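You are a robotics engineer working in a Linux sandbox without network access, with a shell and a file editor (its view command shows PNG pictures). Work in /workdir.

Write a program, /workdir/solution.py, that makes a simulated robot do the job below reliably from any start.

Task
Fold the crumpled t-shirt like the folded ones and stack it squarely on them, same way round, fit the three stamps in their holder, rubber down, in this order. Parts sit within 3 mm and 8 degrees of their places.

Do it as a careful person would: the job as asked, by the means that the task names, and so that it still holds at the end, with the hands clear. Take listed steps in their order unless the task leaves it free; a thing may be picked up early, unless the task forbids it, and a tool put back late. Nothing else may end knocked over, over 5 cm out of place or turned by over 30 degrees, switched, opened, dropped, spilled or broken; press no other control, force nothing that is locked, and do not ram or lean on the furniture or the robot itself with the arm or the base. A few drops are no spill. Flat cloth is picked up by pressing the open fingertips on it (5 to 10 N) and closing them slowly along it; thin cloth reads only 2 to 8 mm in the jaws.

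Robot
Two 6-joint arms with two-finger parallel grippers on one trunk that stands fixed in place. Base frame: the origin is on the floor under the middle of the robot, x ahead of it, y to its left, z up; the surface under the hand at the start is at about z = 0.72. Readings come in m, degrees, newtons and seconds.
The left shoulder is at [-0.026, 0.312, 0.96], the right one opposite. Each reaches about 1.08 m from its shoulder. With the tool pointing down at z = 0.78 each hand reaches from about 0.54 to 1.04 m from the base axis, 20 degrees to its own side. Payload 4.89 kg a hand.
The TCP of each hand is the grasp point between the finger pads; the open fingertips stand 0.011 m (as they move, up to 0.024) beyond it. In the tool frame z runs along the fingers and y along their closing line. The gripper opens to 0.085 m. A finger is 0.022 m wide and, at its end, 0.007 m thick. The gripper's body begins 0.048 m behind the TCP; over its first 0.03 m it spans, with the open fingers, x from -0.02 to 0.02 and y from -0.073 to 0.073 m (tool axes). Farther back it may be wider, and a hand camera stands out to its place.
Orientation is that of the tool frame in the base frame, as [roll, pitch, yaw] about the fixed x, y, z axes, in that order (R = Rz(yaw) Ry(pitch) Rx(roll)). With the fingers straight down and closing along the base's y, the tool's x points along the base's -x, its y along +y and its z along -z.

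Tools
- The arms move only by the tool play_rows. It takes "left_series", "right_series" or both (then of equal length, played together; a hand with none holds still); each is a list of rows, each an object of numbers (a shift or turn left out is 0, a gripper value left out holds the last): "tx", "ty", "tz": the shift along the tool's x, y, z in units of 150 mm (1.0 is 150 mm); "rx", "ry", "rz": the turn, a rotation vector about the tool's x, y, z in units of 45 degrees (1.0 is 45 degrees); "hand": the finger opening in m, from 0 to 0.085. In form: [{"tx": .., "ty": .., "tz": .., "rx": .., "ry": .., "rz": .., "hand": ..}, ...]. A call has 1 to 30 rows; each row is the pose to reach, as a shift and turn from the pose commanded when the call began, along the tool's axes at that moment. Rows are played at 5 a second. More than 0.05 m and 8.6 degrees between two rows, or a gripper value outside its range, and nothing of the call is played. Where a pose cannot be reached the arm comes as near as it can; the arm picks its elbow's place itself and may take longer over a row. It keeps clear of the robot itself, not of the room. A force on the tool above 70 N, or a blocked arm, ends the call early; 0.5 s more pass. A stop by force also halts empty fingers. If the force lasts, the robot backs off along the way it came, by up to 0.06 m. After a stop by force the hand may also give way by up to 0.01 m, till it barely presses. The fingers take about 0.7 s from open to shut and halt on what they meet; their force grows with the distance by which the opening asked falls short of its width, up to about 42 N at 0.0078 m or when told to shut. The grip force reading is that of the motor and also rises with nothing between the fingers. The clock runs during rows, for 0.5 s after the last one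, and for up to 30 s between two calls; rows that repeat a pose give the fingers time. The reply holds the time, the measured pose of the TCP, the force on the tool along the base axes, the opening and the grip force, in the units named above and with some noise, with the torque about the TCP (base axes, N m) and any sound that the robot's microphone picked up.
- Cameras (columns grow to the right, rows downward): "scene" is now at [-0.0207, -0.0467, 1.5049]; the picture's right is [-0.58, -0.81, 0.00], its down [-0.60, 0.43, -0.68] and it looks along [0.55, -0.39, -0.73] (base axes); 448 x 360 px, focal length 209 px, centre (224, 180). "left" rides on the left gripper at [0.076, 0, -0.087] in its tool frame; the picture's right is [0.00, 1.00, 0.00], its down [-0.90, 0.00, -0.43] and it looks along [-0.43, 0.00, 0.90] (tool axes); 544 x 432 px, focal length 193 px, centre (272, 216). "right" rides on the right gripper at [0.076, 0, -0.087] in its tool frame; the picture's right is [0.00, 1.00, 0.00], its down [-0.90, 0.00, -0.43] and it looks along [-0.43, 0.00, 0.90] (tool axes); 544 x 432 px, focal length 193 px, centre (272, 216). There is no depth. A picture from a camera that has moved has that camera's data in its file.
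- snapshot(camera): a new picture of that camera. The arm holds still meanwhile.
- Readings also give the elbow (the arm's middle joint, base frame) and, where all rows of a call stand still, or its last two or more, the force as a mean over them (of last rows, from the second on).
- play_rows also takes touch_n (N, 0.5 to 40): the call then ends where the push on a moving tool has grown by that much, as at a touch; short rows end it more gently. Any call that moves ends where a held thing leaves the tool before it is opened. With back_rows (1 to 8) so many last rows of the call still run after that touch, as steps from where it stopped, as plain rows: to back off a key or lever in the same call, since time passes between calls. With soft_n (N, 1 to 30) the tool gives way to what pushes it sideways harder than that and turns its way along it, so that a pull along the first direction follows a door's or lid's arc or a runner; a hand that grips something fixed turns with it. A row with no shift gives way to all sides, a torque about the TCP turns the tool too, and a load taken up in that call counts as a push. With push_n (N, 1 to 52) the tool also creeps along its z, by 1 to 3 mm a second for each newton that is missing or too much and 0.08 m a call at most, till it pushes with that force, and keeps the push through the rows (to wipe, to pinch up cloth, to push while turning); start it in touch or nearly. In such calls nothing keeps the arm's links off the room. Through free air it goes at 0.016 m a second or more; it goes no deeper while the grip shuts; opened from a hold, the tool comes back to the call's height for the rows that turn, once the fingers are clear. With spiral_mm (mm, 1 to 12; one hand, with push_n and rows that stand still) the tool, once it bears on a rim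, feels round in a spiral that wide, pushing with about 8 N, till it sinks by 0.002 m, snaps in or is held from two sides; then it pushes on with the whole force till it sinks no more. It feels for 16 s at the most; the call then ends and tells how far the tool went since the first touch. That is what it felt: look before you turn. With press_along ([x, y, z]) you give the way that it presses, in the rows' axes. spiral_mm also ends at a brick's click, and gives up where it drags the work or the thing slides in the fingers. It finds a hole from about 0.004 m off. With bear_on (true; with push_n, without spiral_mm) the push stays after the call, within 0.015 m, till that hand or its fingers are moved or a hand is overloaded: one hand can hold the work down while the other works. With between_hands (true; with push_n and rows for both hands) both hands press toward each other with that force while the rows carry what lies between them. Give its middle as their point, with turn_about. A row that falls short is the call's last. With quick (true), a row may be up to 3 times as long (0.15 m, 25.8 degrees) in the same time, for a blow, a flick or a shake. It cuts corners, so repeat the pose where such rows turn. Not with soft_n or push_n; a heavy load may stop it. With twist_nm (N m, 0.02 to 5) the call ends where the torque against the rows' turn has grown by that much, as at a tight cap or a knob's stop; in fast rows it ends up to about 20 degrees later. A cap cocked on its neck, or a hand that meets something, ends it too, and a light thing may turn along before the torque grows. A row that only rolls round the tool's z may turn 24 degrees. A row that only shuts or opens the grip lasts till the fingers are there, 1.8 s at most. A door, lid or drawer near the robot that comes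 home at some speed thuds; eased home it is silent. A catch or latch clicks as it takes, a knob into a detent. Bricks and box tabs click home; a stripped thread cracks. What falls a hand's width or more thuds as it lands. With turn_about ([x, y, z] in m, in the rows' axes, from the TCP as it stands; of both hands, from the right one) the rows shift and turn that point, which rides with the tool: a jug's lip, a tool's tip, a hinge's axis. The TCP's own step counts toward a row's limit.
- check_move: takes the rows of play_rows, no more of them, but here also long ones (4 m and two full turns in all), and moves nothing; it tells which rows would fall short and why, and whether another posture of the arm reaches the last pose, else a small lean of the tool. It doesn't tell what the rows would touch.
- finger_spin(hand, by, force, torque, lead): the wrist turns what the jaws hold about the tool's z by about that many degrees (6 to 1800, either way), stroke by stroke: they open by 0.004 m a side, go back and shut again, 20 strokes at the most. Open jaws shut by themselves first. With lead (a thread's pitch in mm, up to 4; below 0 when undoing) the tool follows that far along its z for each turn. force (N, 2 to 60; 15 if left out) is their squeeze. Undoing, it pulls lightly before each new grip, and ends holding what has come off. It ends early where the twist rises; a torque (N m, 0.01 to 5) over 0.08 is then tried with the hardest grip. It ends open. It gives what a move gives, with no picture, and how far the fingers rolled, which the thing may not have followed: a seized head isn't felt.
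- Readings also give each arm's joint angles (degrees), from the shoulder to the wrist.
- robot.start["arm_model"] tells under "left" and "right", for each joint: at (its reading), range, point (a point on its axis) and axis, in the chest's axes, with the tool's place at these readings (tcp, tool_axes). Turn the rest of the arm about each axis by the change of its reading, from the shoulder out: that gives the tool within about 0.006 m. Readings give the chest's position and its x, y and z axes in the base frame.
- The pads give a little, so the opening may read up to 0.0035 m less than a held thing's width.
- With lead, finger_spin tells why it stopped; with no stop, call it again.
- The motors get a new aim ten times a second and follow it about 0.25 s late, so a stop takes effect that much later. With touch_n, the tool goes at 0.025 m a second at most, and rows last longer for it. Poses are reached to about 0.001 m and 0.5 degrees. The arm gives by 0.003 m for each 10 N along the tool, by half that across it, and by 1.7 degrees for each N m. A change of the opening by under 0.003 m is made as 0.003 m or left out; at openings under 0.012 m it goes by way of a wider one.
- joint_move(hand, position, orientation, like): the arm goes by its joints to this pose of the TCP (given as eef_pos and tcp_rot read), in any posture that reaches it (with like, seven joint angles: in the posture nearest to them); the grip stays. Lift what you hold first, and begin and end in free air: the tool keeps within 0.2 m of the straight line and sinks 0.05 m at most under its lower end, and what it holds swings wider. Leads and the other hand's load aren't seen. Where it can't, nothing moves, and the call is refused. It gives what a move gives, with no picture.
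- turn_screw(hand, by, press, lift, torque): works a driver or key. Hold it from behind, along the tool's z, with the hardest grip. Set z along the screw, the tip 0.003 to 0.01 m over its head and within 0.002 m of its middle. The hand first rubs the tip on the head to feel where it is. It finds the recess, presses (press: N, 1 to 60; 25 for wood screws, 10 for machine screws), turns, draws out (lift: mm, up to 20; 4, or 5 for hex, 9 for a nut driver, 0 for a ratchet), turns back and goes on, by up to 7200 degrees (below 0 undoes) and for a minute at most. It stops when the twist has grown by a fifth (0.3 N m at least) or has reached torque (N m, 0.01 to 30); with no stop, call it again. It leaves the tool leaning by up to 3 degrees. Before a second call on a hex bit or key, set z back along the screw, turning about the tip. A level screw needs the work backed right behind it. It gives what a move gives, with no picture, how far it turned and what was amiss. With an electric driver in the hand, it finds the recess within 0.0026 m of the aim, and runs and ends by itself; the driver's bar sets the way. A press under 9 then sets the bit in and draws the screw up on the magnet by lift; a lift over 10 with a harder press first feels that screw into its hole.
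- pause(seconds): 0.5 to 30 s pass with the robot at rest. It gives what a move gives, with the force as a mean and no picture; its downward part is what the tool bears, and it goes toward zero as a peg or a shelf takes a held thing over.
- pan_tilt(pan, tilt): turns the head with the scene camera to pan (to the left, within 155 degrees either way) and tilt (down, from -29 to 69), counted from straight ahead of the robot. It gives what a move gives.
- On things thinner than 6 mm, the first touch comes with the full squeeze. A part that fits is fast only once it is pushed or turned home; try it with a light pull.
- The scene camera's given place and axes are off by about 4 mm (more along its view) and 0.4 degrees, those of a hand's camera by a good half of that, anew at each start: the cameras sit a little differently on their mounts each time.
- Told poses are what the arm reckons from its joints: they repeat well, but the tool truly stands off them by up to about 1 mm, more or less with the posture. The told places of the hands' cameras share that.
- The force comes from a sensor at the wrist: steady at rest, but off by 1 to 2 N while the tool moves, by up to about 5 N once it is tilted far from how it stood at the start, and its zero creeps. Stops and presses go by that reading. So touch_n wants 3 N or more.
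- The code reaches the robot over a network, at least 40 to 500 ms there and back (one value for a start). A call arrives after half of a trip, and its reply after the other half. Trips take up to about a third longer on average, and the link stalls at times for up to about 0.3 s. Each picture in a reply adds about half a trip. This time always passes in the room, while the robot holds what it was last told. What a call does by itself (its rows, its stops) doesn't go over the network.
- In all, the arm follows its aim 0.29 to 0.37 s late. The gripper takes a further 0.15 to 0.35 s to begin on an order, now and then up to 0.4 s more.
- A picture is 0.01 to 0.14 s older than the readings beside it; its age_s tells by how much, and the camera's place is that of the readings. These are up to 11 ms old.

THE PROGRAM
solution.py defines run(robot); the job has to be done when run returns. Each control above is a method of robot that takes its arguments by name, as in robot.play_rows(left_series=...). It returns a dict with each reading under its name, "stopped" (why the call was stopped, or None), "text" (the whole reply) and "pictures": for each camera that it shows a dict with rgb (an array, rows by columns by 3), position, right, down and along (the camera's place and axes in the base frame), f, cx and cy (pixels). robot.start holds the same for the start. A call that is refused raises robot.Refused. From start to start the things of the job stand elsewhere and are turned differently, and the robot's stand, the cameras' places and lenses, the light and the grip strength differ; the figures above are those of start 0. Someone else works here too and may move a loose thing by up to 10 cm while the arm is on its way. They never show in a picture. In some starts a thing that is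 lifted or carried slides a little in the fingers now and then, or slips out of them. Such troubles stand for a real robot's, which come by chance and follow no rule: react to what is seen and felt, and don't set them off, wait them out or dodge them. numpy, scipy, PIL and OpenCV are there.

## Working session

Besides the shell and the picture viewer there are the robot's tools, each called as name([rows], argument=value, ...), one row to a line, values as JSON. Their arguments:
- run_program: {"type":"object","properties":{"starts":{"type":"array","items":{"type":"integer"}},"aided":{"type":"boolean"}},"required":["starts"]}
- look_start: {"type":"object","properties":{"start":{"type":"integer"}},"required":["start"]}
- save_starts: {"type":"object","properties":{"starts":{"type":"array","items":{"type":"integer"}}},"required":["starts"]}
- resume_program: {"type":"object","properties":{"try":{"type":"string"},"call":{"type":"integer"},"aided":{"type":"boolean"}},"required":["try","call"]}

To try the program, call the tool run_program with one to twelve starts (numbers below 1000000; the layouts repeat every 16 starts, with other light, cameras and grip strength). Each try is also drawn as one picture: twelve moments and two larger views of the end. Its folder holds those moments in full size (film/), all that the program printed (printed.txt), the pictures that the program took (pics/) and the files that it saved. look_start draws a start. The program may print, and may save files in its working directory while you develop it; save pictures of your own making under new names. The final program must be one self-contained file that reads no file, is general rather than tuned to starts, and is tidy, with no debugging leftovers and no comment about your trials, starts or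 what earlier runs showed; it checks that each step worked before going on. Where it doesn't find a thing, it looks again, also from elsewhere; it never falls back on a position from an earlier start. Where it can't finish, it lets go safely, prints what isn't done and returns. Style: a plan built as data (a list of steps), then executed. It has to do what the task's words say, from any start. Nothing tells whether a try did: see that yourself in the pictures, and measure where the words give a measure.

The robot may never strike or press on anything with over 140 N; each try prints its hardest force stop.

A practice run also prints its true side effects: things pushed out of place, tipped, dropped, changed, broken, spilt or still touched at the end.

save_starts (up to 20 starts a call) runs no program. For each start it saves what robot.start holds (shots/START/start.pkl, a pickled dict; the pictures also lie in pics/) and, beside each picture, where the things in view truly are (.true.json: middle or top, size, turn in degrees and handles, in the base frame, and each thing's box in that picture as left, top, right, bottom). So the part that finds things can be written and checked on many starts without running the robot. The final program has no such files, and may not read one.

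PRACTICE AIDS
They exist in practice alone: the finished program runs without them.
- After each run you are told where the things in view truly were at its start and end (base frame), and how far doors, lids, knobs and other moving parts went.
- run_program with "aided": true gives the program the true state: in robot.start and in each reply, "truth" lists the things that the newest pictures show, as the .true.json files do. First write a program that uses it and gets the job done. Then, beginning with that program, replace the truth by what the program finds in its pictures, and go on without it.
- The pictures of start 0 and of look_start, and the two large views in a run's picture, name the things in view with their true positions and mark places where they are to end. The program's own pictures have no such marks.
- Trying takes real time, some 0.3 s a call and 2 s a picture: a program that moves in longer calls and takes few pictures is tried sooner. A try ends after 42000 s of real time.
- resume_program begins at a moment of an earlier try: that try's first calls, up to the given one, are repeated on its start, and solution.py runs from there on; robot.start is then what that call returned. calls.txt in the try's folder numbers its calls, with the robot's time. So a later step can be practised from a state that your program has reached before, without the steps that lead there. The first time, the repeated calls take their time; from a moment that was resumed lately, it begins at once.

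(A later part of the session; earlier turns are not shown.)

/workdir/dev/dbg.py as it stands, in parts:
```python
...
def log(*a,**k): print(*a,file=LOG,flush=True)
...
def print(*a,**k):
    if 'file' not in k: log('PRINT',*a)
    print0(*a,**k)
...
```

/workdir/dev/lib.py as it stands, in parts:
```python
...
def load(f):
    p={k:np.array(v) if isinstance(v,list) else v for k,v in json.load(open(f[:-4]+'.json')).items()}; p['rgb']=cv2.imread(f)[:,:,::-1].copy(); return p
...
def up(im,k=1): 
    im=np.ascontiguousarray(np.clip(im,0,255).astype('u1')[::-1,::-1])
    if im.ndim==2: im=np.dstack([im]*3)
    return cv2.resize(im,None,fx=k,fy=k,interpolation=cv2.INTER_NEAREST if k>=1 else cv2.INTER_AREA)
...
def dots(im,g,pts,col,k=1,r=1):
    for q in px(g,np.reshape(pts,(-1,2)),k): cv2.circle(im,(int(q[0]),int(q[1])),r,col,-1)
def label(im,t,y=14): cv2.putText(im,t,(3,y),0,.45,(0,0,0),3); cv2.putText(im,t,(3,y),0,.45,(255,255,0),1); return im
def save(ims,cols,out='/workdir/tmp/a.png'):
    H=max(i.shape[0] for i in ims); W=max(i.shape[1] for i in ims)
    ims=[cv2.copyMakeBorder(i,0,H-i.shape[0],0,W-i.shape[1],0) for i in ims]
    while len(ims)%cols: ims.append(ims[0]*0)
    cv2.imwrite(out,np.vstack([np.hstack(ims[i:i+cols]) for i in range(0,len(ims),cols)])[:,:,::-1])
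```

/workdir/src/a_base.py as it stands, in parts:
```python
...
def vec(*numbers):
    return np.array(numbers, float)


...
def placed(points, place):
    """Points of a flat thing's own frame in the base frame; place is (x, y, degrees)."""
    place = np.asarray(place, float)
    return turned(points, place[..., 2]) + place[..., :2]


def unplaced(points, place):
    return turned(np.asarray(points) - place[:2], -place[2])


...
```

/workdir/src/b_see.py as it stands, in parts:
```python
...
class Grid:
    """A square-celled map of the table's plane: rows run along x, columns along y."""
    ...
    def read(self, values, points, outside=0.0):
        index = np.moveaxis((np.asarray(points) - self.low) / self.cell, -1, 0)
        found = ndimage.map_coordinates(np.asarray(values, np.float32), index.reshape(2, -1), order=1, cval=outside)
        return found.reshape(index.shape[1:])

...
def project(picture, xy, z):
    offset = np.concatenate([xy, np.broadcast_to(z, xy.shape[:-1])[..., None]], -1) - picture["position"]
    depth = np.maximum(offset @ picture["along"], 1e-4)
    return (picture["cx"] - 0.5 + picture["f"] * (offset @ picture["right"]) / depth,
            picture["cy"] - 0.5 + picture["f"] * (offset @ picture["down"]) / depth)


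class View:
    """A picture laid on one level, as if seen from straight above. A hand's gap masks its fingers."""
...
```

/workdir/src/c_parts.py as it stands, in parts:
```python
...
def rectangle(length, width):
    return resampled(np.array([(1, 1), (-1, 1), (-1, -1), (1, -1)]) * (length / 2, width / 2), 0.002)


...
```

View /workdir/tmp/a.png

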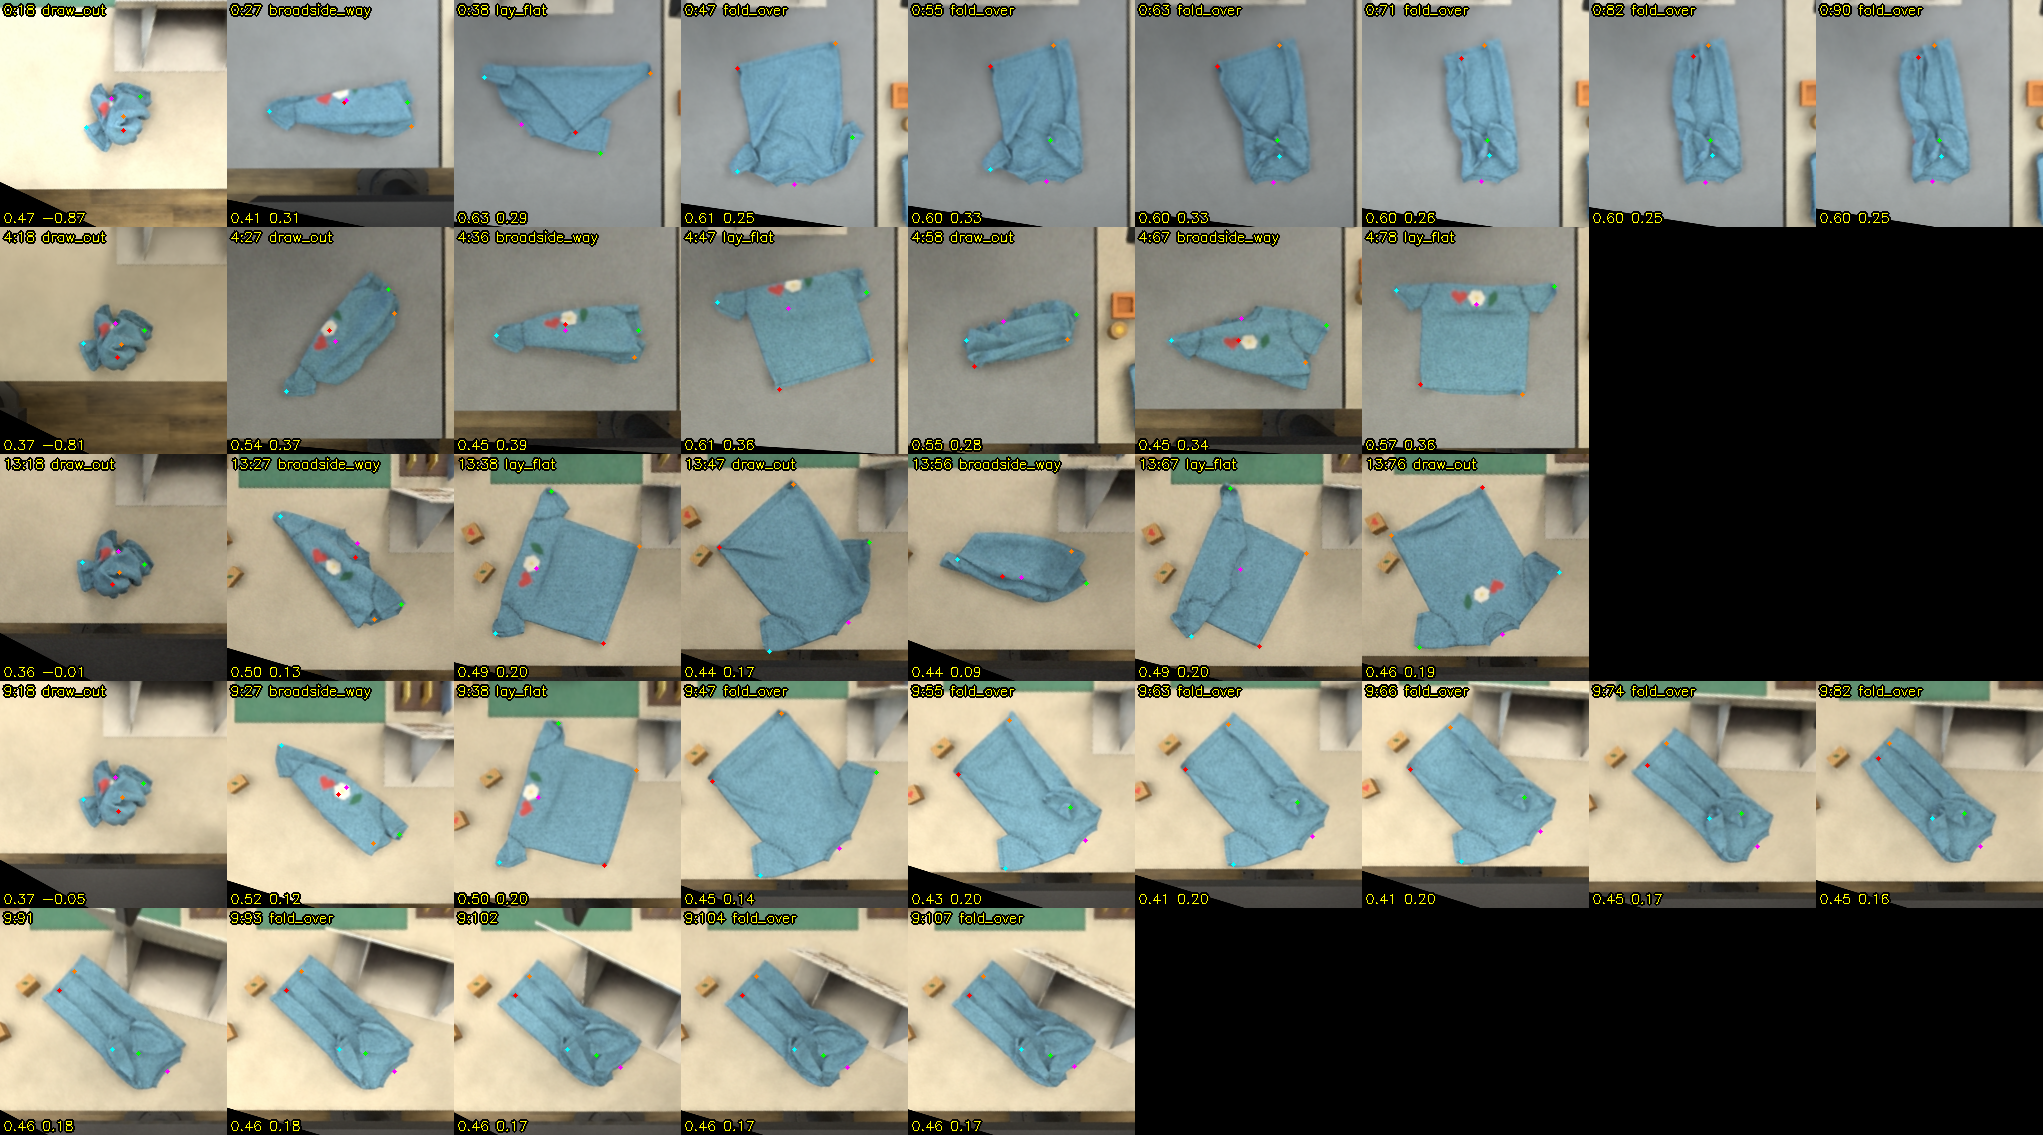

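```bash
cd /workdir && for s in 1 10; do echo "=== $s"; grep -E 'best_way|PRINT|SEEN|VARIANT|reach|treat' runs/015_start$s/log.txt | cut -c1-230 ; done; echo; grep -nE -B6 -A3 'STOP.*limit' runs/015_start9/log.txt | head -60 | cut -c1-330; cat dev/stk.py
```

```text
=== 1
  # draw_out best_way 0.056 lfar@2.0:56,lself@0.0:58 {'left': ([0.31, 0.0, 0.75, 24.95], [0.6, 0.37, 0.76, -30.0, -10.0, -17.32])} cpu 1.0
  # broadside_way best_way 0.017 rtall@4.5:19,rfar@3.0:71 {'right': ([0.36, -0.01, 0.75, -36.25], [0.37, -0.07, 0.76, 10.0, 0.0, 0.0]), 'left': ([0.58, 0.35, 0.75, -37.69], [0.3, 0.39, 0.75, 10.0, -32.0, 0.0])} cpu 2.4
  # lay_flat best_way 0.036 lnear@0.0:36,rfar@3.0:39 {'left': ([0.38, 0.36, 0.75, -15.14], [0.32, 0.19, 0.75, -37.03, 8.66, 5.0]), 'right': ([0.56, 0.22, 0.75, 118.92], [0.43, 0.0, 0.75, 97.03, 8.66, 5.0])} cpu 1.2
  # by_sleeve best_way 0.038 lnear@0.0:52,lself@2.0:111 {'left': ([0.38, 0.28, 0.75, 30.65], [0.32, 0.32, 0.75, 30.65, -32.0, 0.0])} cpu 0.2
  # lay_flat best_way -0.003 rtall@6.0:-1,rfar@0.0:22 {'right': ([0.73, 0.16, 0.75, 124.08], [0.7, 0.12, 0.75, 110.0, -9.4, -3.42]), 'left': ([0.6, 0.35, 0.75, -55.92], [0.62, 0.35, 0.75, -70.0, -9.4, -3.42])} cpu 1.4
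  # fold_over best_way 0.032 rself@4.0:32,rtall@0.0:76 {'right': ([0.44, -0.02, 0.75, 17.96], [0.39, 0.14, 0.76, 17.96, 9.25, -28.54]), 'left': ([0.69, 0.12, 0.75, 17.96], [0.67, 0.19, 0.76, 17.96, 9.25, -28.54])} cpu 0.2
  # fold_over best_way 0.008 rroll@4.0:9,rself@0.0:15 {'right': ([0.32, 0.27, 0.75, 198.13], [0.35, 0.18, 0.76, 200.63, -9.95, 28.3]), 'left': ([0.63, 0.34, 0.75, 18.13], [0.64, 0.29, 0.76, 18.13, -9.33, 28.51])} cpu 0.3
  # fold_over best_way 0.012 rtall@4.0:12,lnear@0.0:21 {'right': ([0.33, 0.07, 0.75, 107.56], [0.68, 0.17, 0.77, 107.56, -12.5, 4.66]), 'left': ([0.29, 0.19, 0.75, -72.44], [0.64, 0.31, 0.77, -72.44, -12.49, -10.25])} cpu 0.1
SEEN 82 folded [0.6937, 0.2565, 18.7563] 0.72 x -0.218 -0.010 y -0.091 0.097 thick 58 share 0.98
  # vcarry best_way 0.042 lself@5.0:42,lroll@3.0:52 {'left': ([0.64, 0.24, 0.75, 108.47], [0.41, 0.61, 0.8, 91.23, -24.99, -0.54])} cpu 0.2
VARIANT over 0.72 0.762
              *(Leg({hand: within_reach(hand, raised(p, up)) for hand, p in back.items()}, speed)
=== 10
  # draw_out best_way 0.066 lfar@2.0:66,lself@0.0:78 {'left': ([0.34, 0.06, 0.75, -11.34], [0.43, 0.44, 0.76, -10.0, -3.47, -19.7])} cpu 0.9
  # broadside_way best_way 0.032 rtall@4.5:32,lself@7.0:35 {'right': ([0.36, 0.01, 0.75, -2.51], [0.3, 0.04, 0.76, 0.0, 0.0, 0.0]), 'left': ([0.42, 0.42, 0.75, -20.01], [0.3, 0.51, 0.75, 0.0, -0.0, -32.0])} cpu 1.8
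  # lay_flat best_way 0.030 rtall@0.0:30,apart@2.0:46 {'right': ([0.54, 0.15, 0.75, 92.39], [0.7, 0.25, 0.75, 140.0, 28.2, -3.59]), 'left': ([0.53, 0.4, 0.75, -87.61], [0.52, 0.41, 0.75, -40.0, -6.43, -7.66])} cpu 1.0
  # fold_over best_way -0.038 rtall@0.8:-29,rroll@4.0:-20 {'right': ([0.55, 0.0, 0.75, -130.47], [0.45, 0.08, 0.76, -130.47, 22.82, 12.53]), 'left': ([0.72, 0.25, 0.75, -130.47], [0.65, 0.31, 0.76, -130.47, 22.82, -19.47])} cpu 0.
  # fold_over best_way 0.003 ltall@0.0:17,lroll@4.0:98 {'left': ([0.55, 0.01, 0.75, -130.47], [0.45, 0.09, 0.76, -130.47, 6.82, -19.47])} cpu 0.2
  # fold_over best_way -0.015 rtall@0.0:-3,rself@4.0:11 {'left': ([0.71, 0.24, 0.75, 48.9], [0.62, 0.31, 0.75, 48.9, 54.61, -19.72]), 'right': ([0.5, 0.06, 0.75, 48.9], [0.46, 0.09, 0.75, 48.9, 54.61, -19.72])} cpu 0.2
  # fold_over best_way 0.010 ltall@0.0:27,lself@4.0:113 {'left': ([0.71, 0.24, 0.75, 48.9], [0.62, 0.31, 0.75, 48.9, 54.61, -19.72])} cpu 0.2
  # fold_over best_way 0.010 rtall@4.0:15,rself@0.2:19 {'right': ([0.32, 0.22, 0.75, 50.99], [0.43, 0.12, 0.76, 50.99, -7.31, 18.89]), 'left': ([0.52, 0.41, 0.75, 50.99], [0.59, 0.36, 0.76, 50.99, -23.31, 18.89])} cpu 0.2
  # fold_over best_way -0.003 rtall@4.0:-3,apart@0.0:39 {'right': ([0.44, 0.01, 0.75, 139.85], [0.67, 0.28, 0.77, 139.85, 5.45, 15.02]), 'left': ([0.33, 0.09, 0.75, -40.15], [0.57, 0.38, 0.77, -40.15, -5.09, -15.33])} cpu 0.2
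  # fold_over best_way 0.001 rtall@4.0:1,rfar@4.0:32 {'right': ([0.44, 0.0, 0.75, 139.85], [0.67, 0.27, 0.77, 139.85, 2.31, 11.13]), 'left': ([0.33, 0.1, 0.75, -40.15], [0.56, 0.38, 0.77, -40.15, -5.09, -15.33])} cpu 0.2
SEEN 81 folded [0.6472, 0.3614, 49.8314] 0.72 x -0.215 -0.006 y -0.097 0.095 thick 38 share 0.99
  # vcarry best_way 0.026 lroll@0.0:30,lnear@6.0:44 {'left': ([0.54, 0.23, 0.75, 140.34], [0.21, 0.66, 0.81, 91.11, -15.0, -0.29])} cpu 0.1
VARIANT U 0.72 0.762
SEEN 93 U [0.3882, 0.6637, 1.1139] 0.762 x -0.216 0.009 y -0.106 0.088 thick 51 share 0.83
  # at_pile best_way 0.001 lnear@0.0:1,lself@0.0:35 {'left': ([0.2, 0.66, 0.8, 1.11], [0.27, 0.66, 0.8, 1.11, 0.0, 0.0])} cpu 0.0

96-  # shirt_as find ['HALF_OPEN'] 1.00 [   0.285    0.008 -137.342] area 0.78 print False cpu 0.3
97-  # shirt_as find [] 0.88 [   0.284    0.008 -137.419] area 0.78 print False cpu 0.5
98-  # shirt_as find ['STRIP'] 0.68 [   0.283    0.013 -127.834] area 0.78 print False cpu 0.4
99-  # fold_over best_way -0.020 rself@1.0:-15,apart@1.0:1 {'right': ([0.23, 0.24, 0.75, 42.66], [0.39, 0.07, 0.76, 42.66, -20.33, -9.94]), 'left': ([0.5, 0.37, 0.75, 42.66], [0.55, 0.32, 0.76, 42.66, -20.33, 22.06])} cpu 0.2
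100-  # fold_over best_way -0.020 rself@1.0:-15,apart@1.0:19 {'right': ([0.23, 0.24, 0.75, 42.66], [0.39, 0.07, 0.76, 42.66, -20.33, -9.94])} cpu 0.1
101-  # fold_over best_way -0.007 rself@0.0:2,rtall@4.0:16 {'right': ([0.27, 0.25, 0.75, 42.66], [0.41, 0.11, 0.76, 42.66, -20.33, 6.06])} cpu 0.1
102:64 pinch left=18 right=18 real 74 t 180.9 STOP 14 (right hand): the force on the tool passed its limit at 82 N (the readings are from after the stop) l [0.156, 0.7547, 1.2147] F[2.3, -2.8, 2.4] g0.0852/0.1 r [0.475, 0.0356, 0.9994] F[4.6, -6.7, 2.7] g0.0408/0.7
103-      ['stops so far: 1, the hardest at 82 N']
104-PRINT fold in the other side: a move ended early (stopped in row 14 (right hand): the force on the tool passed its limit at 82 N (the readings are from after the stop); the commanded pose is now the measured one)
105-65 look left=13 right=13 real 114 t 184.4  l [0.4105, 0.1836, 1.2574] F[-0.1, 0.6, 0.2] g0.0852/0.1 r [0.0194, -0.7757, 1.196] F[0.4, 0.4, 0.7] g0.0408/0.0
--
158-84 pinch left=4 right=4 real 39 t 228.0  l [0.2578, 0.0753, 0.7477] F[-0.2, 0.3, 0.9] g0.0404/0.1 r [0.357, -0.0183, 0.7471] F[0.3, -0.1, 1.1] g0.04/0.1
159-      ['stops so far: 1, the hardest at 82 N']
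160-85 snap right pinch-check_cloth_unmoved 0.53 0.76
161-  # pinch check_cloth_unmoved [0. 0.] cpu 0.0
162-86 pinch left=8 right=8 push_=6 real 117 t 230.6  l [0.2726, 0.0886, 0.7476] F[-0.2, -0.4, 8.5] g0.0044/9.0 r [0.3716, -0.0047, 0.747] F[-0.9, -0.7, 6.6] g0.0044/8.6
163-      ['stops so far: 1, the hardest at 82 N']
164:87 fold_over left=14 right=14 real 180 t 233.7 STOP 13 (right hand): the force on the tool passed its limit at 81 N (the readings are from after the stop) l [0.4973, 0.32, 0.8495] F[-0.9, 0.6, 1.6] g0.0032/4.5 r [0.5897, 0.2296, 0.8824] F[-17.3, -2.2, 37.7] g0.0032/4.9
165-      ['stops so far: 2, the hardest at 82 N']
166-PRINT fold the collar end over: a move ended early (stopped in row 13 (right hand): the force on the tool passed its limit at 81 N (the readings are from after the stop); the commanded pose is now the measured one)
167-88 let_go left=12 right=12 real 224 t 236.9  l [0.2696, 0.0891, 0.7522] F[0.0, 0.3, 0.8] g0.0032/4.9 r [0.3659, -0.0046, 0.7729] F[0.7, 0.3, 1.1] g0.0032/4.8
--
184-95 pinch left=4 right=4 real 26 t 251.8  l [0.2636, 0.0856, 0.7479] F[-0.1, 0.1, 0.3] g0.04/0.2 r [0.3585, -0.0135, 0.7469] F[0.7, 0.4, 1.3] g0.0404/0.3
185-      ['stops so far: 2, the hardest at 82 N']
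186-96 snap right pinch-check_cloth_unmoved 0.56 0.763
187-  # pinch check_cloth_unmoved [0. 0.] cpu 0.0
188-97 pinch left=8 right=8 push_=6 real 135 t 255.0  l [0.2778, 0.0994, 0.7473] F[0.1, -0.5, 6.1] g0.0032/27.4 r [0.3734, 0.0014, 0.7473] F[0.1, 1.0, 7.9] g0.0028/27.5
189-      ['stops so far: 2, the hardest at 82 N']
190:98 fold_over left=14 right=14 real 132 t 258.1 STOP 13 (right hand): the force on the tool passed its limit at 70 N (the readings are from after the stop) l [0.4834, 0.3271, 0.8575] F[-0.5, 1.0, -0.4] g0.0028/27.7 r [0.5858, 0.2304, 0.8687] F[1.0, -1.1, 5.1] g0.0028/27.8
191-      ['stops so far: 3, the hardest at 82 N']
192-PRINT fold the collar end over: a move ended early (stopped in row 13 (right hand): the force on the tool passed its limit at 70 N (the readings are from after the stop); the commanded pose is now the measured one)
193:99 let_go left=12 right=12 real 98 t 260.8 STOP 11 (right hand): the force on the tool passed its limit at 99 N (the readings are from after the stop) l [0.3059, 0.1344, 0.8421] F[2.0, -0.9, 0.7] g0.0028/27.4 r [0.4138, 0.0365, 0.8813] F[1.2, -2.9, 18.8] g0.0028/27.8
194-      ['stops so far: 4, the hardest at 99 N']
195-100 release left=5 right=5 real 100 t 264.6  l [0.3012, 0.1423, 0.9314] F[-0.5, 0.5, 0.2] g0.0228/0.0 r [0.4112, 0.0433, 0.9638] F[0.2, 0.4, 0.4] g0.0228/0.0
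196-      ['stops so far: 4, the hardest at 99 N']
--
202-104 snap left find_shirt-look 0.52 0.758
203-  # is_packet packet None cpu 0.0
204-  # shirt_as find ['STRIP'] 0.96 [   0.308   -0.003 -128.756] area 0.53 print False cpu 0.4
205-  # fold_over best_way 0.013 rtall@4.0:13,rfar@4.0:34 {'right': ([0.39, -0.01, 0.75, 141.24], [0.62, 0.27, 0.77, 141.24, -4.64, 3.72]), 'left': ([0.29, 0.08, 0.75, -38.76], [0.5, 0.35, 0.77, -38.76, -4.71, -15.45])} cpu 0.2
206-  # fold_over best_way 0.010 rtall@4.0:10,rfar@4.0:36 {'right': ([0.4, -0.01, 0.75, 141.24], [0.62, 0.26, 0.77, 141.24, -4.54, 3.64]), 'left': ([0.29, 0.09, 0.75, -38.76], [0.49, 0.35, 0.77, -38.76, -4.71, -15.45])} cpu 0.2
207-  # fold_over best_way 0.033 rfar@4.0:33,apart@0.0:43 {'right': ([0.39, -0.01, 0.75, 141.24], [0.61, 0.27, 0.77, 141.24, 6.98, -5.6]), 'left': ([0.29, 0.08, 0.75, -38.76], [0.5, 0.35, 0.76, -38.76, 6.99, -24.84])} cpu 0.1
208:105 pinch left=16 right=16 real 41 t 278.0 STOP 16 (right hand): the force on the tool passed its limit at 87 N (the readings are from after the stop) l [0.2788, 0.0663, 0.8572] F[0.0, 0.7, -0.4] g0.0404/0.0 r [0.3827, -0.0244, 0.8877] F[2.6, -0.7, 9.3] g0.0396/0.1
209-      ['stops so far: 5, the hardest at 99 N']
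210-PRINT fold the collar end over: a move ended early (stopped in row 16 (right hand): the force on the tool passed its limit at 87 N (the readings are from after the stop); the commanded pose is now the measured one)
211-106 look left=15 right=15 real 19 t 281.9  l [0.4415, 0.1674, 1.2578] F[-0.2, 0.1, 0.1] g0.0852/0.0 r [0.0192, -0.7721, 1.197] F[1.1, -0.4, -0.2] g0.0396/0.0
# stk.py run starts: top views (pile frame) of stack_seen shots + oblique crops
exec(open('/workdir/dev/lib.py').read())
run=int(sys.argv[1]); ims=[]; N=int(os.environ.get('N',6)); OB=int(os.environ.get('OB',1))
class G2:
    def __init__(s,pl,h,c): g=Grid((-.107-h,-h),(-.107+h,h),c); s.own=g; s.points=placed(g.points,pl); s.cell=c
for L in sys.argv[2:]:
    d=glob.glob(f'/workdir/runs/{run:03d}_*{L}')[0] if L[0]=='_' else f'/workdir/runs/{run:03d}_start{L}'
    lg=open(d+'/log.txt').read().split('\n'); pl=[vec(*map(float,l[6:-1].split())) for l in lg if l.startswith('PILE')][-1]; row=[]
    for f in sorted(glob.glob(d+'/s*stack_seen*png')+(glob.glob(d+'/s*oblique*png') if OB else [])):
        p=load(f); n=os.path.basename(f)[1:4]
        if 'oblique' in f: im=cv2.resize(p['rgb'][20:260,122:422],(320,256),interpolation=cv2.INTER_CUBIC)
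        else:
            g=G2(pl,.16,.00125); im=up(View(p,g,.777).rgb); dots(im,g.own,rectangle(.229,.189)[0][::3]+(-.107,0),(255,0,0),1,0)
            if 'own' in p:
                for q,col in zip(p['own'],((255,0,0),(255,128,0),(0,255,0),(0,255,255),(255,0,255))): dots(im,g.own,unplaced(q[:2],pl),col,1,2)
        row.append(label(np.ascontiguousarray(im),'%s:%s'%(L,n)))
    while len(row)%N: row.append(row[0]*0)
    ims+=row
save(ims,N)
```

```bash
cd /workdir && cat > dev/stk.py <<'EOF'
# stk.py run starts: top views (target frame) of 'seen' shots + peeks
exec(open('/workdir/dev/lib.py').read())
import re
run=int(sys.argv[1]); ims=[]; N=int(os.environ.get('N',6))
class G2:
    def __init__(s,pl,h,c): g=Grid((-.107-h,-h),(-.107+h,h),c); s.own=g; s.points=placed(g.points,pl); s.cell=c
for L in sys.argv[2:]:
    d=glob.glob(f'/workdir/runs/{run:03d}_*{L}')[0] if L[0]=='_' else f'/workdir/runs/{run:03d}_start{L}'
    S={int(l.split()[1]):l for l in open(d+'/log.txt').read().split('\n') if l.startswith('SEEN')}; row=[]
    for f in sorted(glob.glob(d+'/s*_seen*png')+glob.glob(d+'/s*peek*png')):
        p=load(f); n=int(os.path.basename(f)[1:4])
        if 'peek' in f:
            if int(os.environ.get('OB',1))==0: continue
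            u,v=project(p,p['own'][:,:2].mean(0),p['own'][:,2].mean()); im=cv2.resize(cv2.getRectSubPix(p['rgb'],(100,100),(float(u),float(v))),(256,256),interpolation=cv2.INTER_CUBIC); t=''
        elif n in S:
            l=S[n]; pl=vec(*eval(re.search(r'\[.*\]',l)[0])); z=float(l.split(']')[1].split()[0]); t=l.split()[2]+' '+l.split('thick')[1].replace('share ','')
            g=G2(pl,.16,.00125); im=up(View(p,g,z+.015).rgb); dots(im,g.own,rectangle(.229,.189)[0][::3]+(-.107,0),(255,0,0),1,0)
            for q,col in zip(p.get('own',[]),((255,0,0),(255,128,0),(0,255,0),(0,255,255),(255,0,255))): dots(im,g.own,unplaced(q[:2],pl),col,1,2)
        else: continue
        row.append(label(np.ascontiguousarray(im[:256,:256]),'%s:%s %s'%(L,n,t)))
    while len(row)%N: row.append(row[0]*0)
    ims+=row
save(ims,N)
EOF
N=4 python dev/stk.py 15 1 10 && cp tmp/a.png tmp/b.png && N=9 python dev/seq.py 15 1 10 && python - <<'EOF'
import cv2,numpy as np
a=cv2.imread('/workdir/tmp/a.png'); b=cv2.imread('/workdir/tmp/b.png')
b=np.pad(b,((0,0),(0,a.shape[1]-b.shape[1]),(0,0))); cv2.imwrite('/workdir/tmp/a.png',np.vstack([a,b]))
EOF
echo OK
```

```text
OK
```

View /workdir/tmp/a.png

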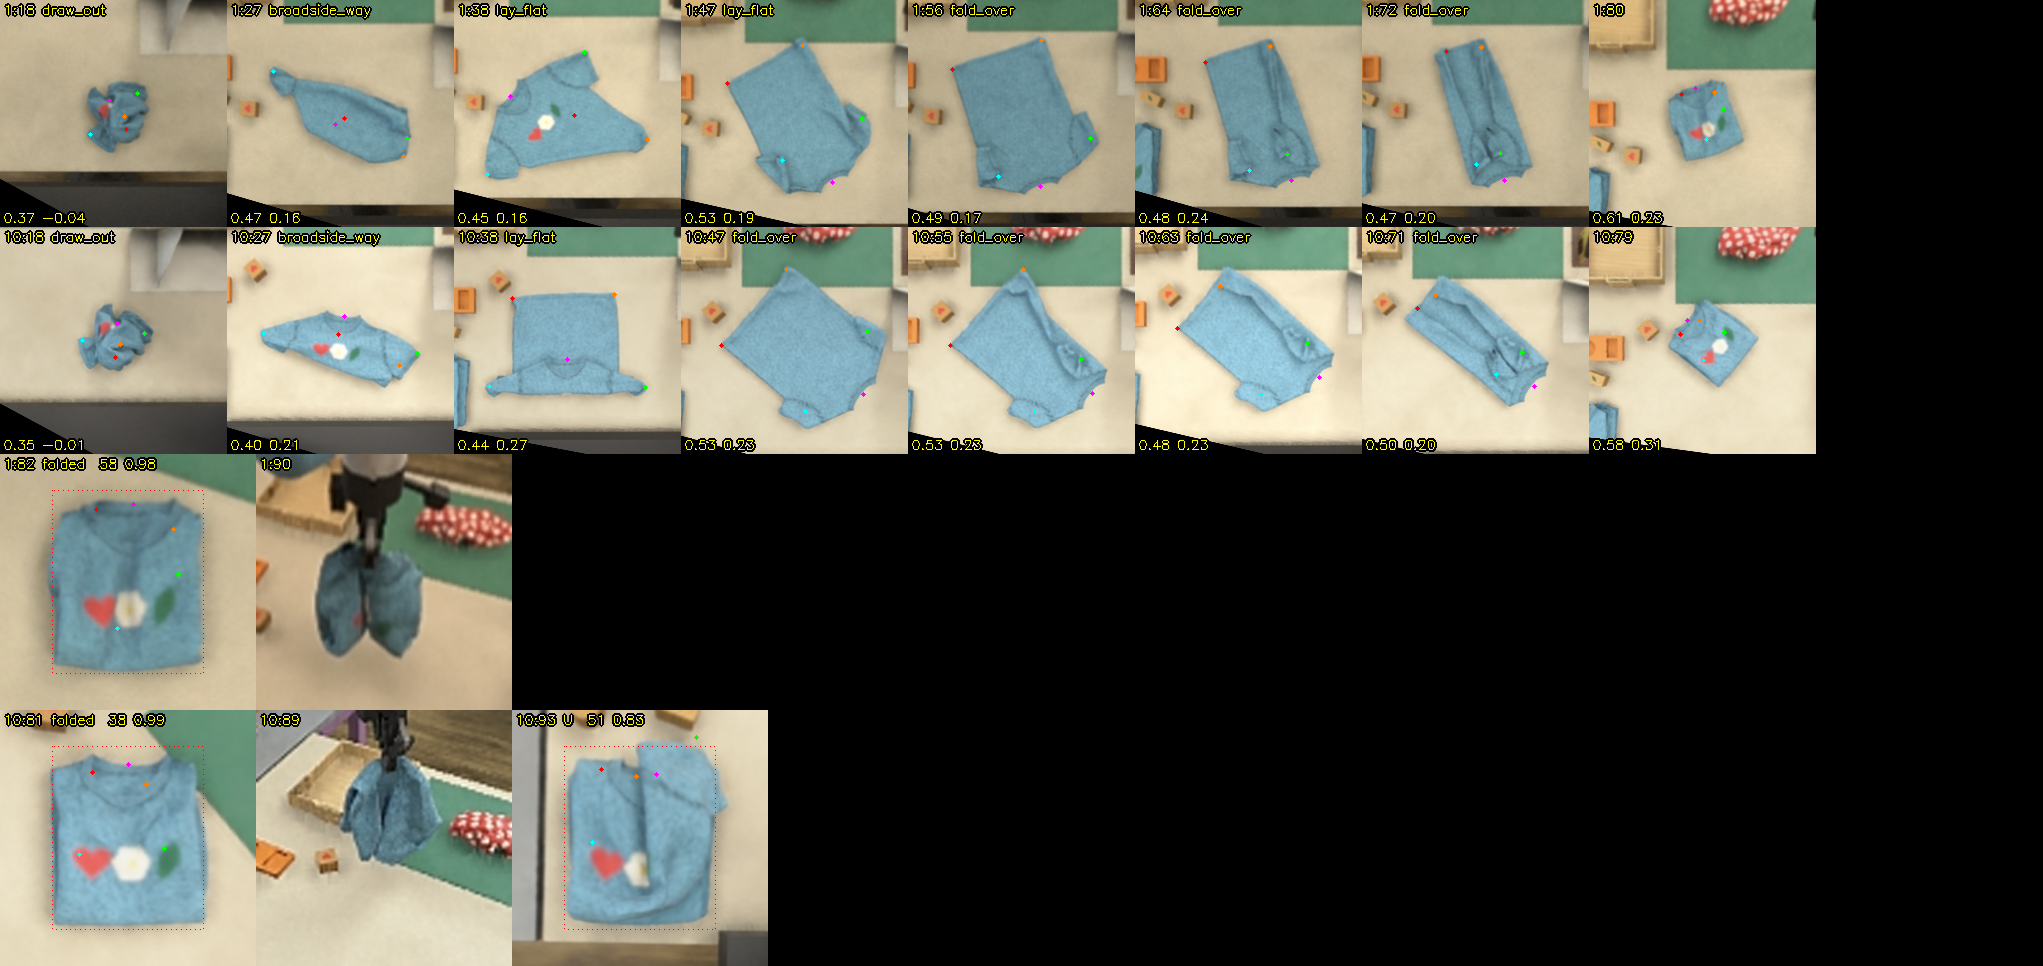

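```bash
cd /workdir && ls runs/015_start1/film | tail; tail -n 22 runs/015_start1/log.txt | cut -c1-200 | head -12; python - <<'EOF'
import cv2
print(cv2.imread('/workdir/runs/015_start1/film.png').shape)
EOF
```

```text
02_65s.png
03_80s.png
04_104s.png
05_118s.png
06_145s.png
07_168s.png
08_194s.png
09_221s.png
10_259s.png
11_266s.png
  File "solution.py", line 1819, in vcarry
    work.carry(*legs_of(way.poses,.3,n,n+1),*legs_of(way.poses,.15,n+1)); work.release()
                                                                          ~~~~~~~~~~~~^^
  File "solution.py", line 1076, in release
    self.move(Leg({}, gaps={hand: min(self.gap(hand) + by, OPEN) for hand in poses}), Leg(swept, 0.08),
    ~~~~~~~~~^^^^^^^^^^^^^^^^^^^^^^^^^^^^^^^^^^^^^^^^^^^^^^^^^^^^^^^^^^^^^^^^^^^^^^^^^^^^^^^^^^^^^^^^^^
              *(Leg({hand: within_reach(hand, raised(p, up)) for hand, p in back.items()}, speed)
              ^^^^^^^^^^^^^^^^^^^^^^^^^^^^^^^^^^^^^^^^^^^^^^^^^^^^^^^^^^^^^^^^^^^^^^^^^^^^^^^^^^^
                for up, speed in ((0, 0.12), (0.05, BRISK))))
                ^^^^^^^^^^^^^^^^^^^^^^^^^^^^^^^^^^^^^^^^^^^^^
  File "solution.py", line 990, in move
    reply = self.play(*legs)
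(1000, 1280, 3)
```

View /workdir/runs/015_start1/film.png

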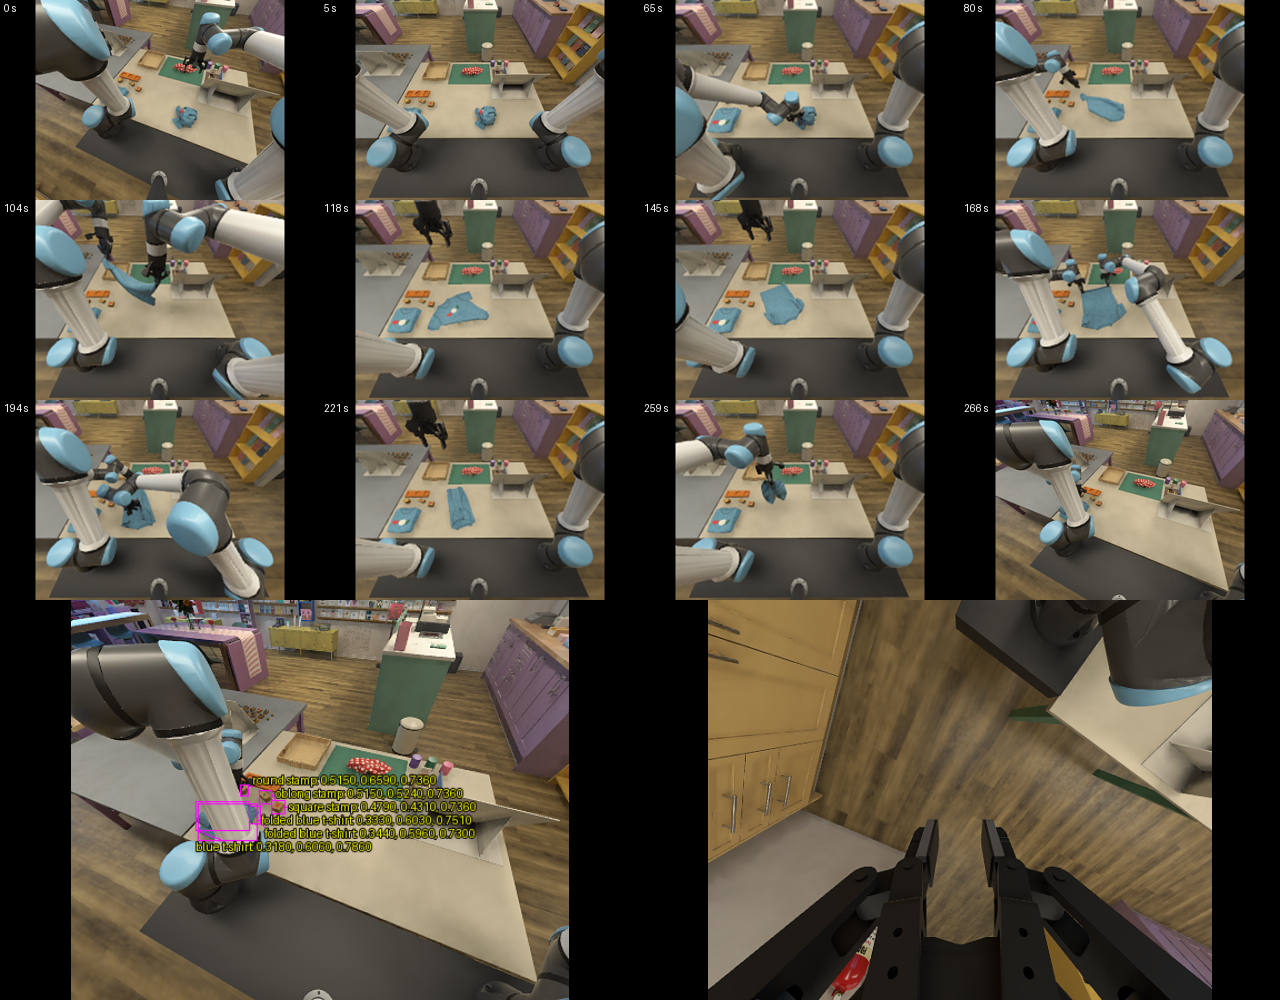

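```bash
cd /workdir && cat > tmp/stk14.py <<'EOF'
exec(open('/workdir/dev/lib.py').read())
run=14; ims=[]; N=7
class G2:
    def __init__(s,pl,h,c): g=Grid((-.107-h,-h),(-.107+h,h),c); s.own=g; s.points=placed(g.points,pl); s.cell=c
for L in '1 6 10 13'.split():
    d=f'/workdir/runs/{run:03d}_start{L}'
    lg=open(d+'/log.txt').read().split('\n'); pl=[vec(*map(float,l[6:-1].split())) for l in lg if l.startswith('PILE')][-1]; row=[]
    for f in sorted(glob.glob(d+'/s*stack_seen*png')+glob.glob(d+'/s*oblique*png'))[:7]:
        p=load(f); n=os.path.basename(f)[1:4]; tz=[l for l in lg if l.startswith('%d snap'%int(n))][0].split()[-1]
        if 'oblique' in f: im=cv2.resize(p['rgb'][20:260,152:392],(256,256),interpolation=cv2.INTER_CUBIC)
        else:
            g=G2(pl,.16,.00125); im=up(View(p,g,.777).rgb); dots(im,g.own,rectangle(.229,.189)[0][::3]+(-.107,0),(255,0,0),1,0)
            for q,col in zip(p.get('own',[]),((255,0,0),(255,128,0),(0,255,0),(0,255,255),(255,0,255))): dots(im,g.own,unplaced(q[:2],pl),col,1,2)
        row.append(label(np.ascontiguousarray(im[:256,:256]),'%s:%s %s'%(L,n,tz)))
    while len(row)%N: row.append(row[0]*0)
    ims+=row
save(ims,N)
EOF
python tmp/stk14.py && cat dev/e9.py | cut -c1-240 && python -c "
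import json;t=json.load(open('/workdir/runs/015_start10/true081.json'));print(t['blue t-shirt']);print(t['folded blue t-shirt'])"
```

```text
def oblique(work,c,z,ang):
    for a in ang:
        ch=[]
        for hand in HANDS:
            for d in (0,-20,20):
                yaw=a+d; p=pose(c-0.13*heading(yaw),z+0.075,yaw); p[3]-=360*np.round(roll(hand,p)/360); ch.append((min(both_margin(work.room,{hand:p}),.02)-1e-4*abs(d),hand,p))
        m,hand,p=max(ch,key=lambda c:c[0])
        if m>0: work.travel({hand:p},{hand:OPEN}); work.snapshot(hand)
def seen(work,tag,side=True):
    c=stack_seen(work); f=c.packet(); sh=SPY.true['blue t-shirt']
    o=unplaced(c.outline,work.pile); log('SEEN',tag,'x %.3f %.3f y %.3f %.3f'%(o[:,0].min(),o[:,0].max(),o[:,1].min(),o[:,1].max()),sh['top_z'],unplaced(np.array(sh['corners']+[sh['neck']])[:,:2],work.pile).round(3).tolist())
    if side: oblique(work,placed(vec(-.107,0),work.pile),.79,work.pile[2]+vec(180,90))
    return c
def at_pile(work,pts,yaw):
    way=best_way(work.room,tracks_at([[pose(vec(x,y),z,yaw) for x,y,z in pts]],work.pile),may_lean=False); (hand,p),=way.poses.items(); return hand,p[::BETWEEN]
def stack_shirt(work):
    cloth=find_shirt(work)
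    if not is_packet(cloth): raise Spoilt("the shirt has come unfolded")
    pl=cloth.packet().place; oblique(work,placed(vec(-.107,0),pl),.75,pl[2]+vec(180,90))
    work.pile = find_pile(work, placed(vec(-PACKET_LENGTH / 2, 0), work.pile)); log('PILE',work.pile)
    carry_to_pile(work, cloth, TABLE_Z)
    try:
        seen(work,'laid')
        hand,P=at_pile(work,[(x,0,PILE_Z+.015) for x in (-.17,-.11,-.05)],0)
        work.travel({hand:raised(P[0],.08)},{hand:0.03})
        for p in P:
            work.move(Leg({hand:raised(work.pose(hand),p[2]+.07-work.pose(hand)[2])},GENTLE),Leg({hand:raised(p,.07)},GENTLE),Leg({hand:raised(p,.025)},.1)); work.play(Leg({hand:p},.025),touch_n=5)
        work.move(Leg({hand:raised(p,.08)},GENTLE))
        seen(work,'patted')
        work.travel({hand:raised(P[0],.08)},{hand:0.0})
        for p in P:
            work.move(Leg({hand:raised(p,.07)},GENTLE,{hand:0.0}),grip_leg([hand],0.0),Leg({hand:raised(p,.025)},.1)); work.play(Leg({hand:p},.025),touch_n=3)
            q=work.pose(hand); work.move(*[Leg({hand:raised(q,.002+fingertip(g)-fingertip(0))},.02,{hand:g}) for g in (.02,.04,.055,.07)],grip_leg([hand],.07),Leg({hand:raised(p,.07)},GENTLE))
        seen(work,'spread')
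    except Setback as e: log('treat',e)
PLAN[5]=PLAN[5]._replace(action=stack_shirt)
{'name': 'blue t-shirt', 'centre': [0.571, 0.269, 0.734], 'corners': [[0.561, 0.407, 0.734], [0.437, 0.255, 0.729], [0.582, 0.136, 0.73], [0.696, 0.294, 0.727]], 'top_z': 0.758, 'own_corners': [[0.597, 0.371, 0.735], [0.639, 0.316, 0.731], [0.604, 0.24, 0.727], [0.519, 0.303, 0.731]], 'lies_open': 0.27, 'neck': [0.638, 0.35, 0.726]}
{'name': 'folded blue t-shirt', 'centre': [0.281, 0.666, 0.751], 'size': [0.189, 0.229, 0.021], 'yaw': -89.0, 'tilt': 0, 'foot_top_z': [0.741, 0.762]}
```

View /workdir/tmp/a.png

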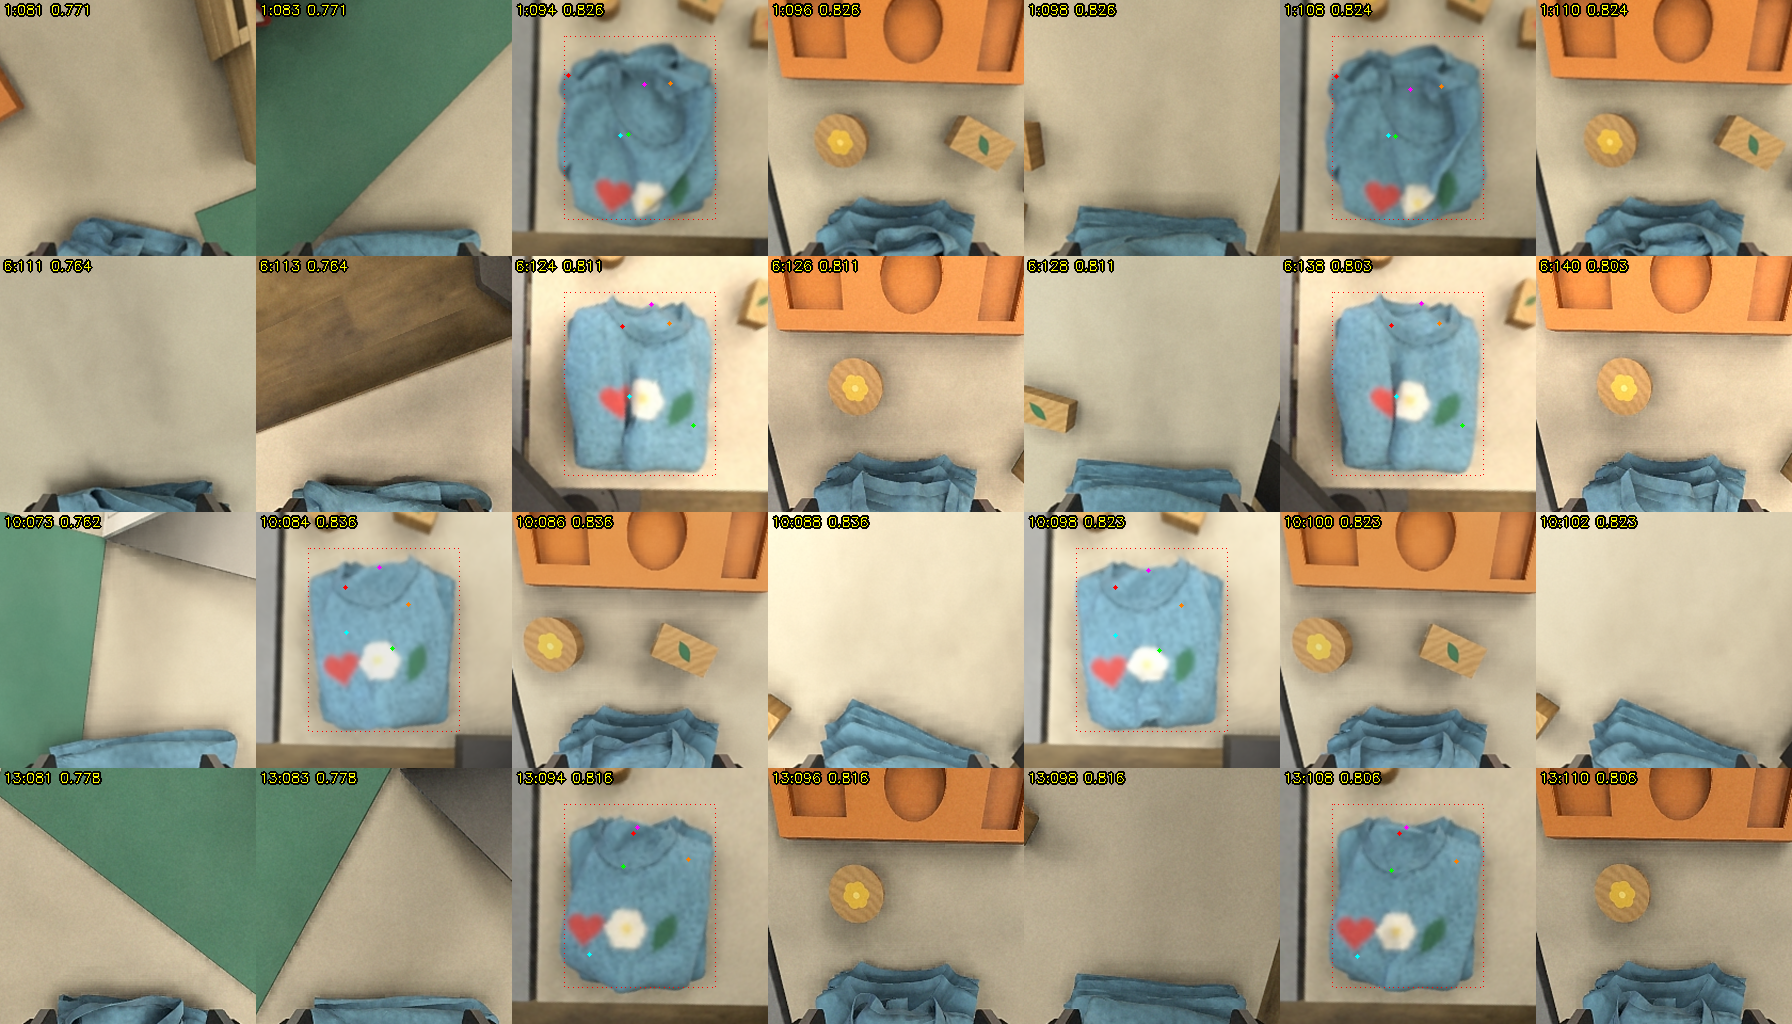

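```bash
cd /workdir && cp solution.py tmp/solution15.py && cat > solution.py <<'EOF'
import time, os
def run(robot):
    t=time.time()
    for k in range(6): robot.pause(seconds=1.0)
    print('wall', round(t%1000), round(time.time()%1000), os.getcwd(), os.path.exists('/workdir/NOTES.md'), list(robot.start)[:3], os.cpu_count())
EOF
head -5 runs/015_start10/calls.txt; grep -n . runs/015_start10/calls.txt | sed -n '78,84p' | cut -c1-150
```

```text
1 3.5 s play_rows
2 3.7 s snapshot
3 4.1 s snapshot
4 5.8 s pan_tilt
5 6.0 s snapshot
78:78 233.2 s play_rows
79:79 233.4 s snapshot
80:80 235.5 s play_rows
81:81 235.7 s snapshot
82:82 238.0 s play_rows
83:83 238.2 s snapshot
84:84 241.5 s play_rows
```

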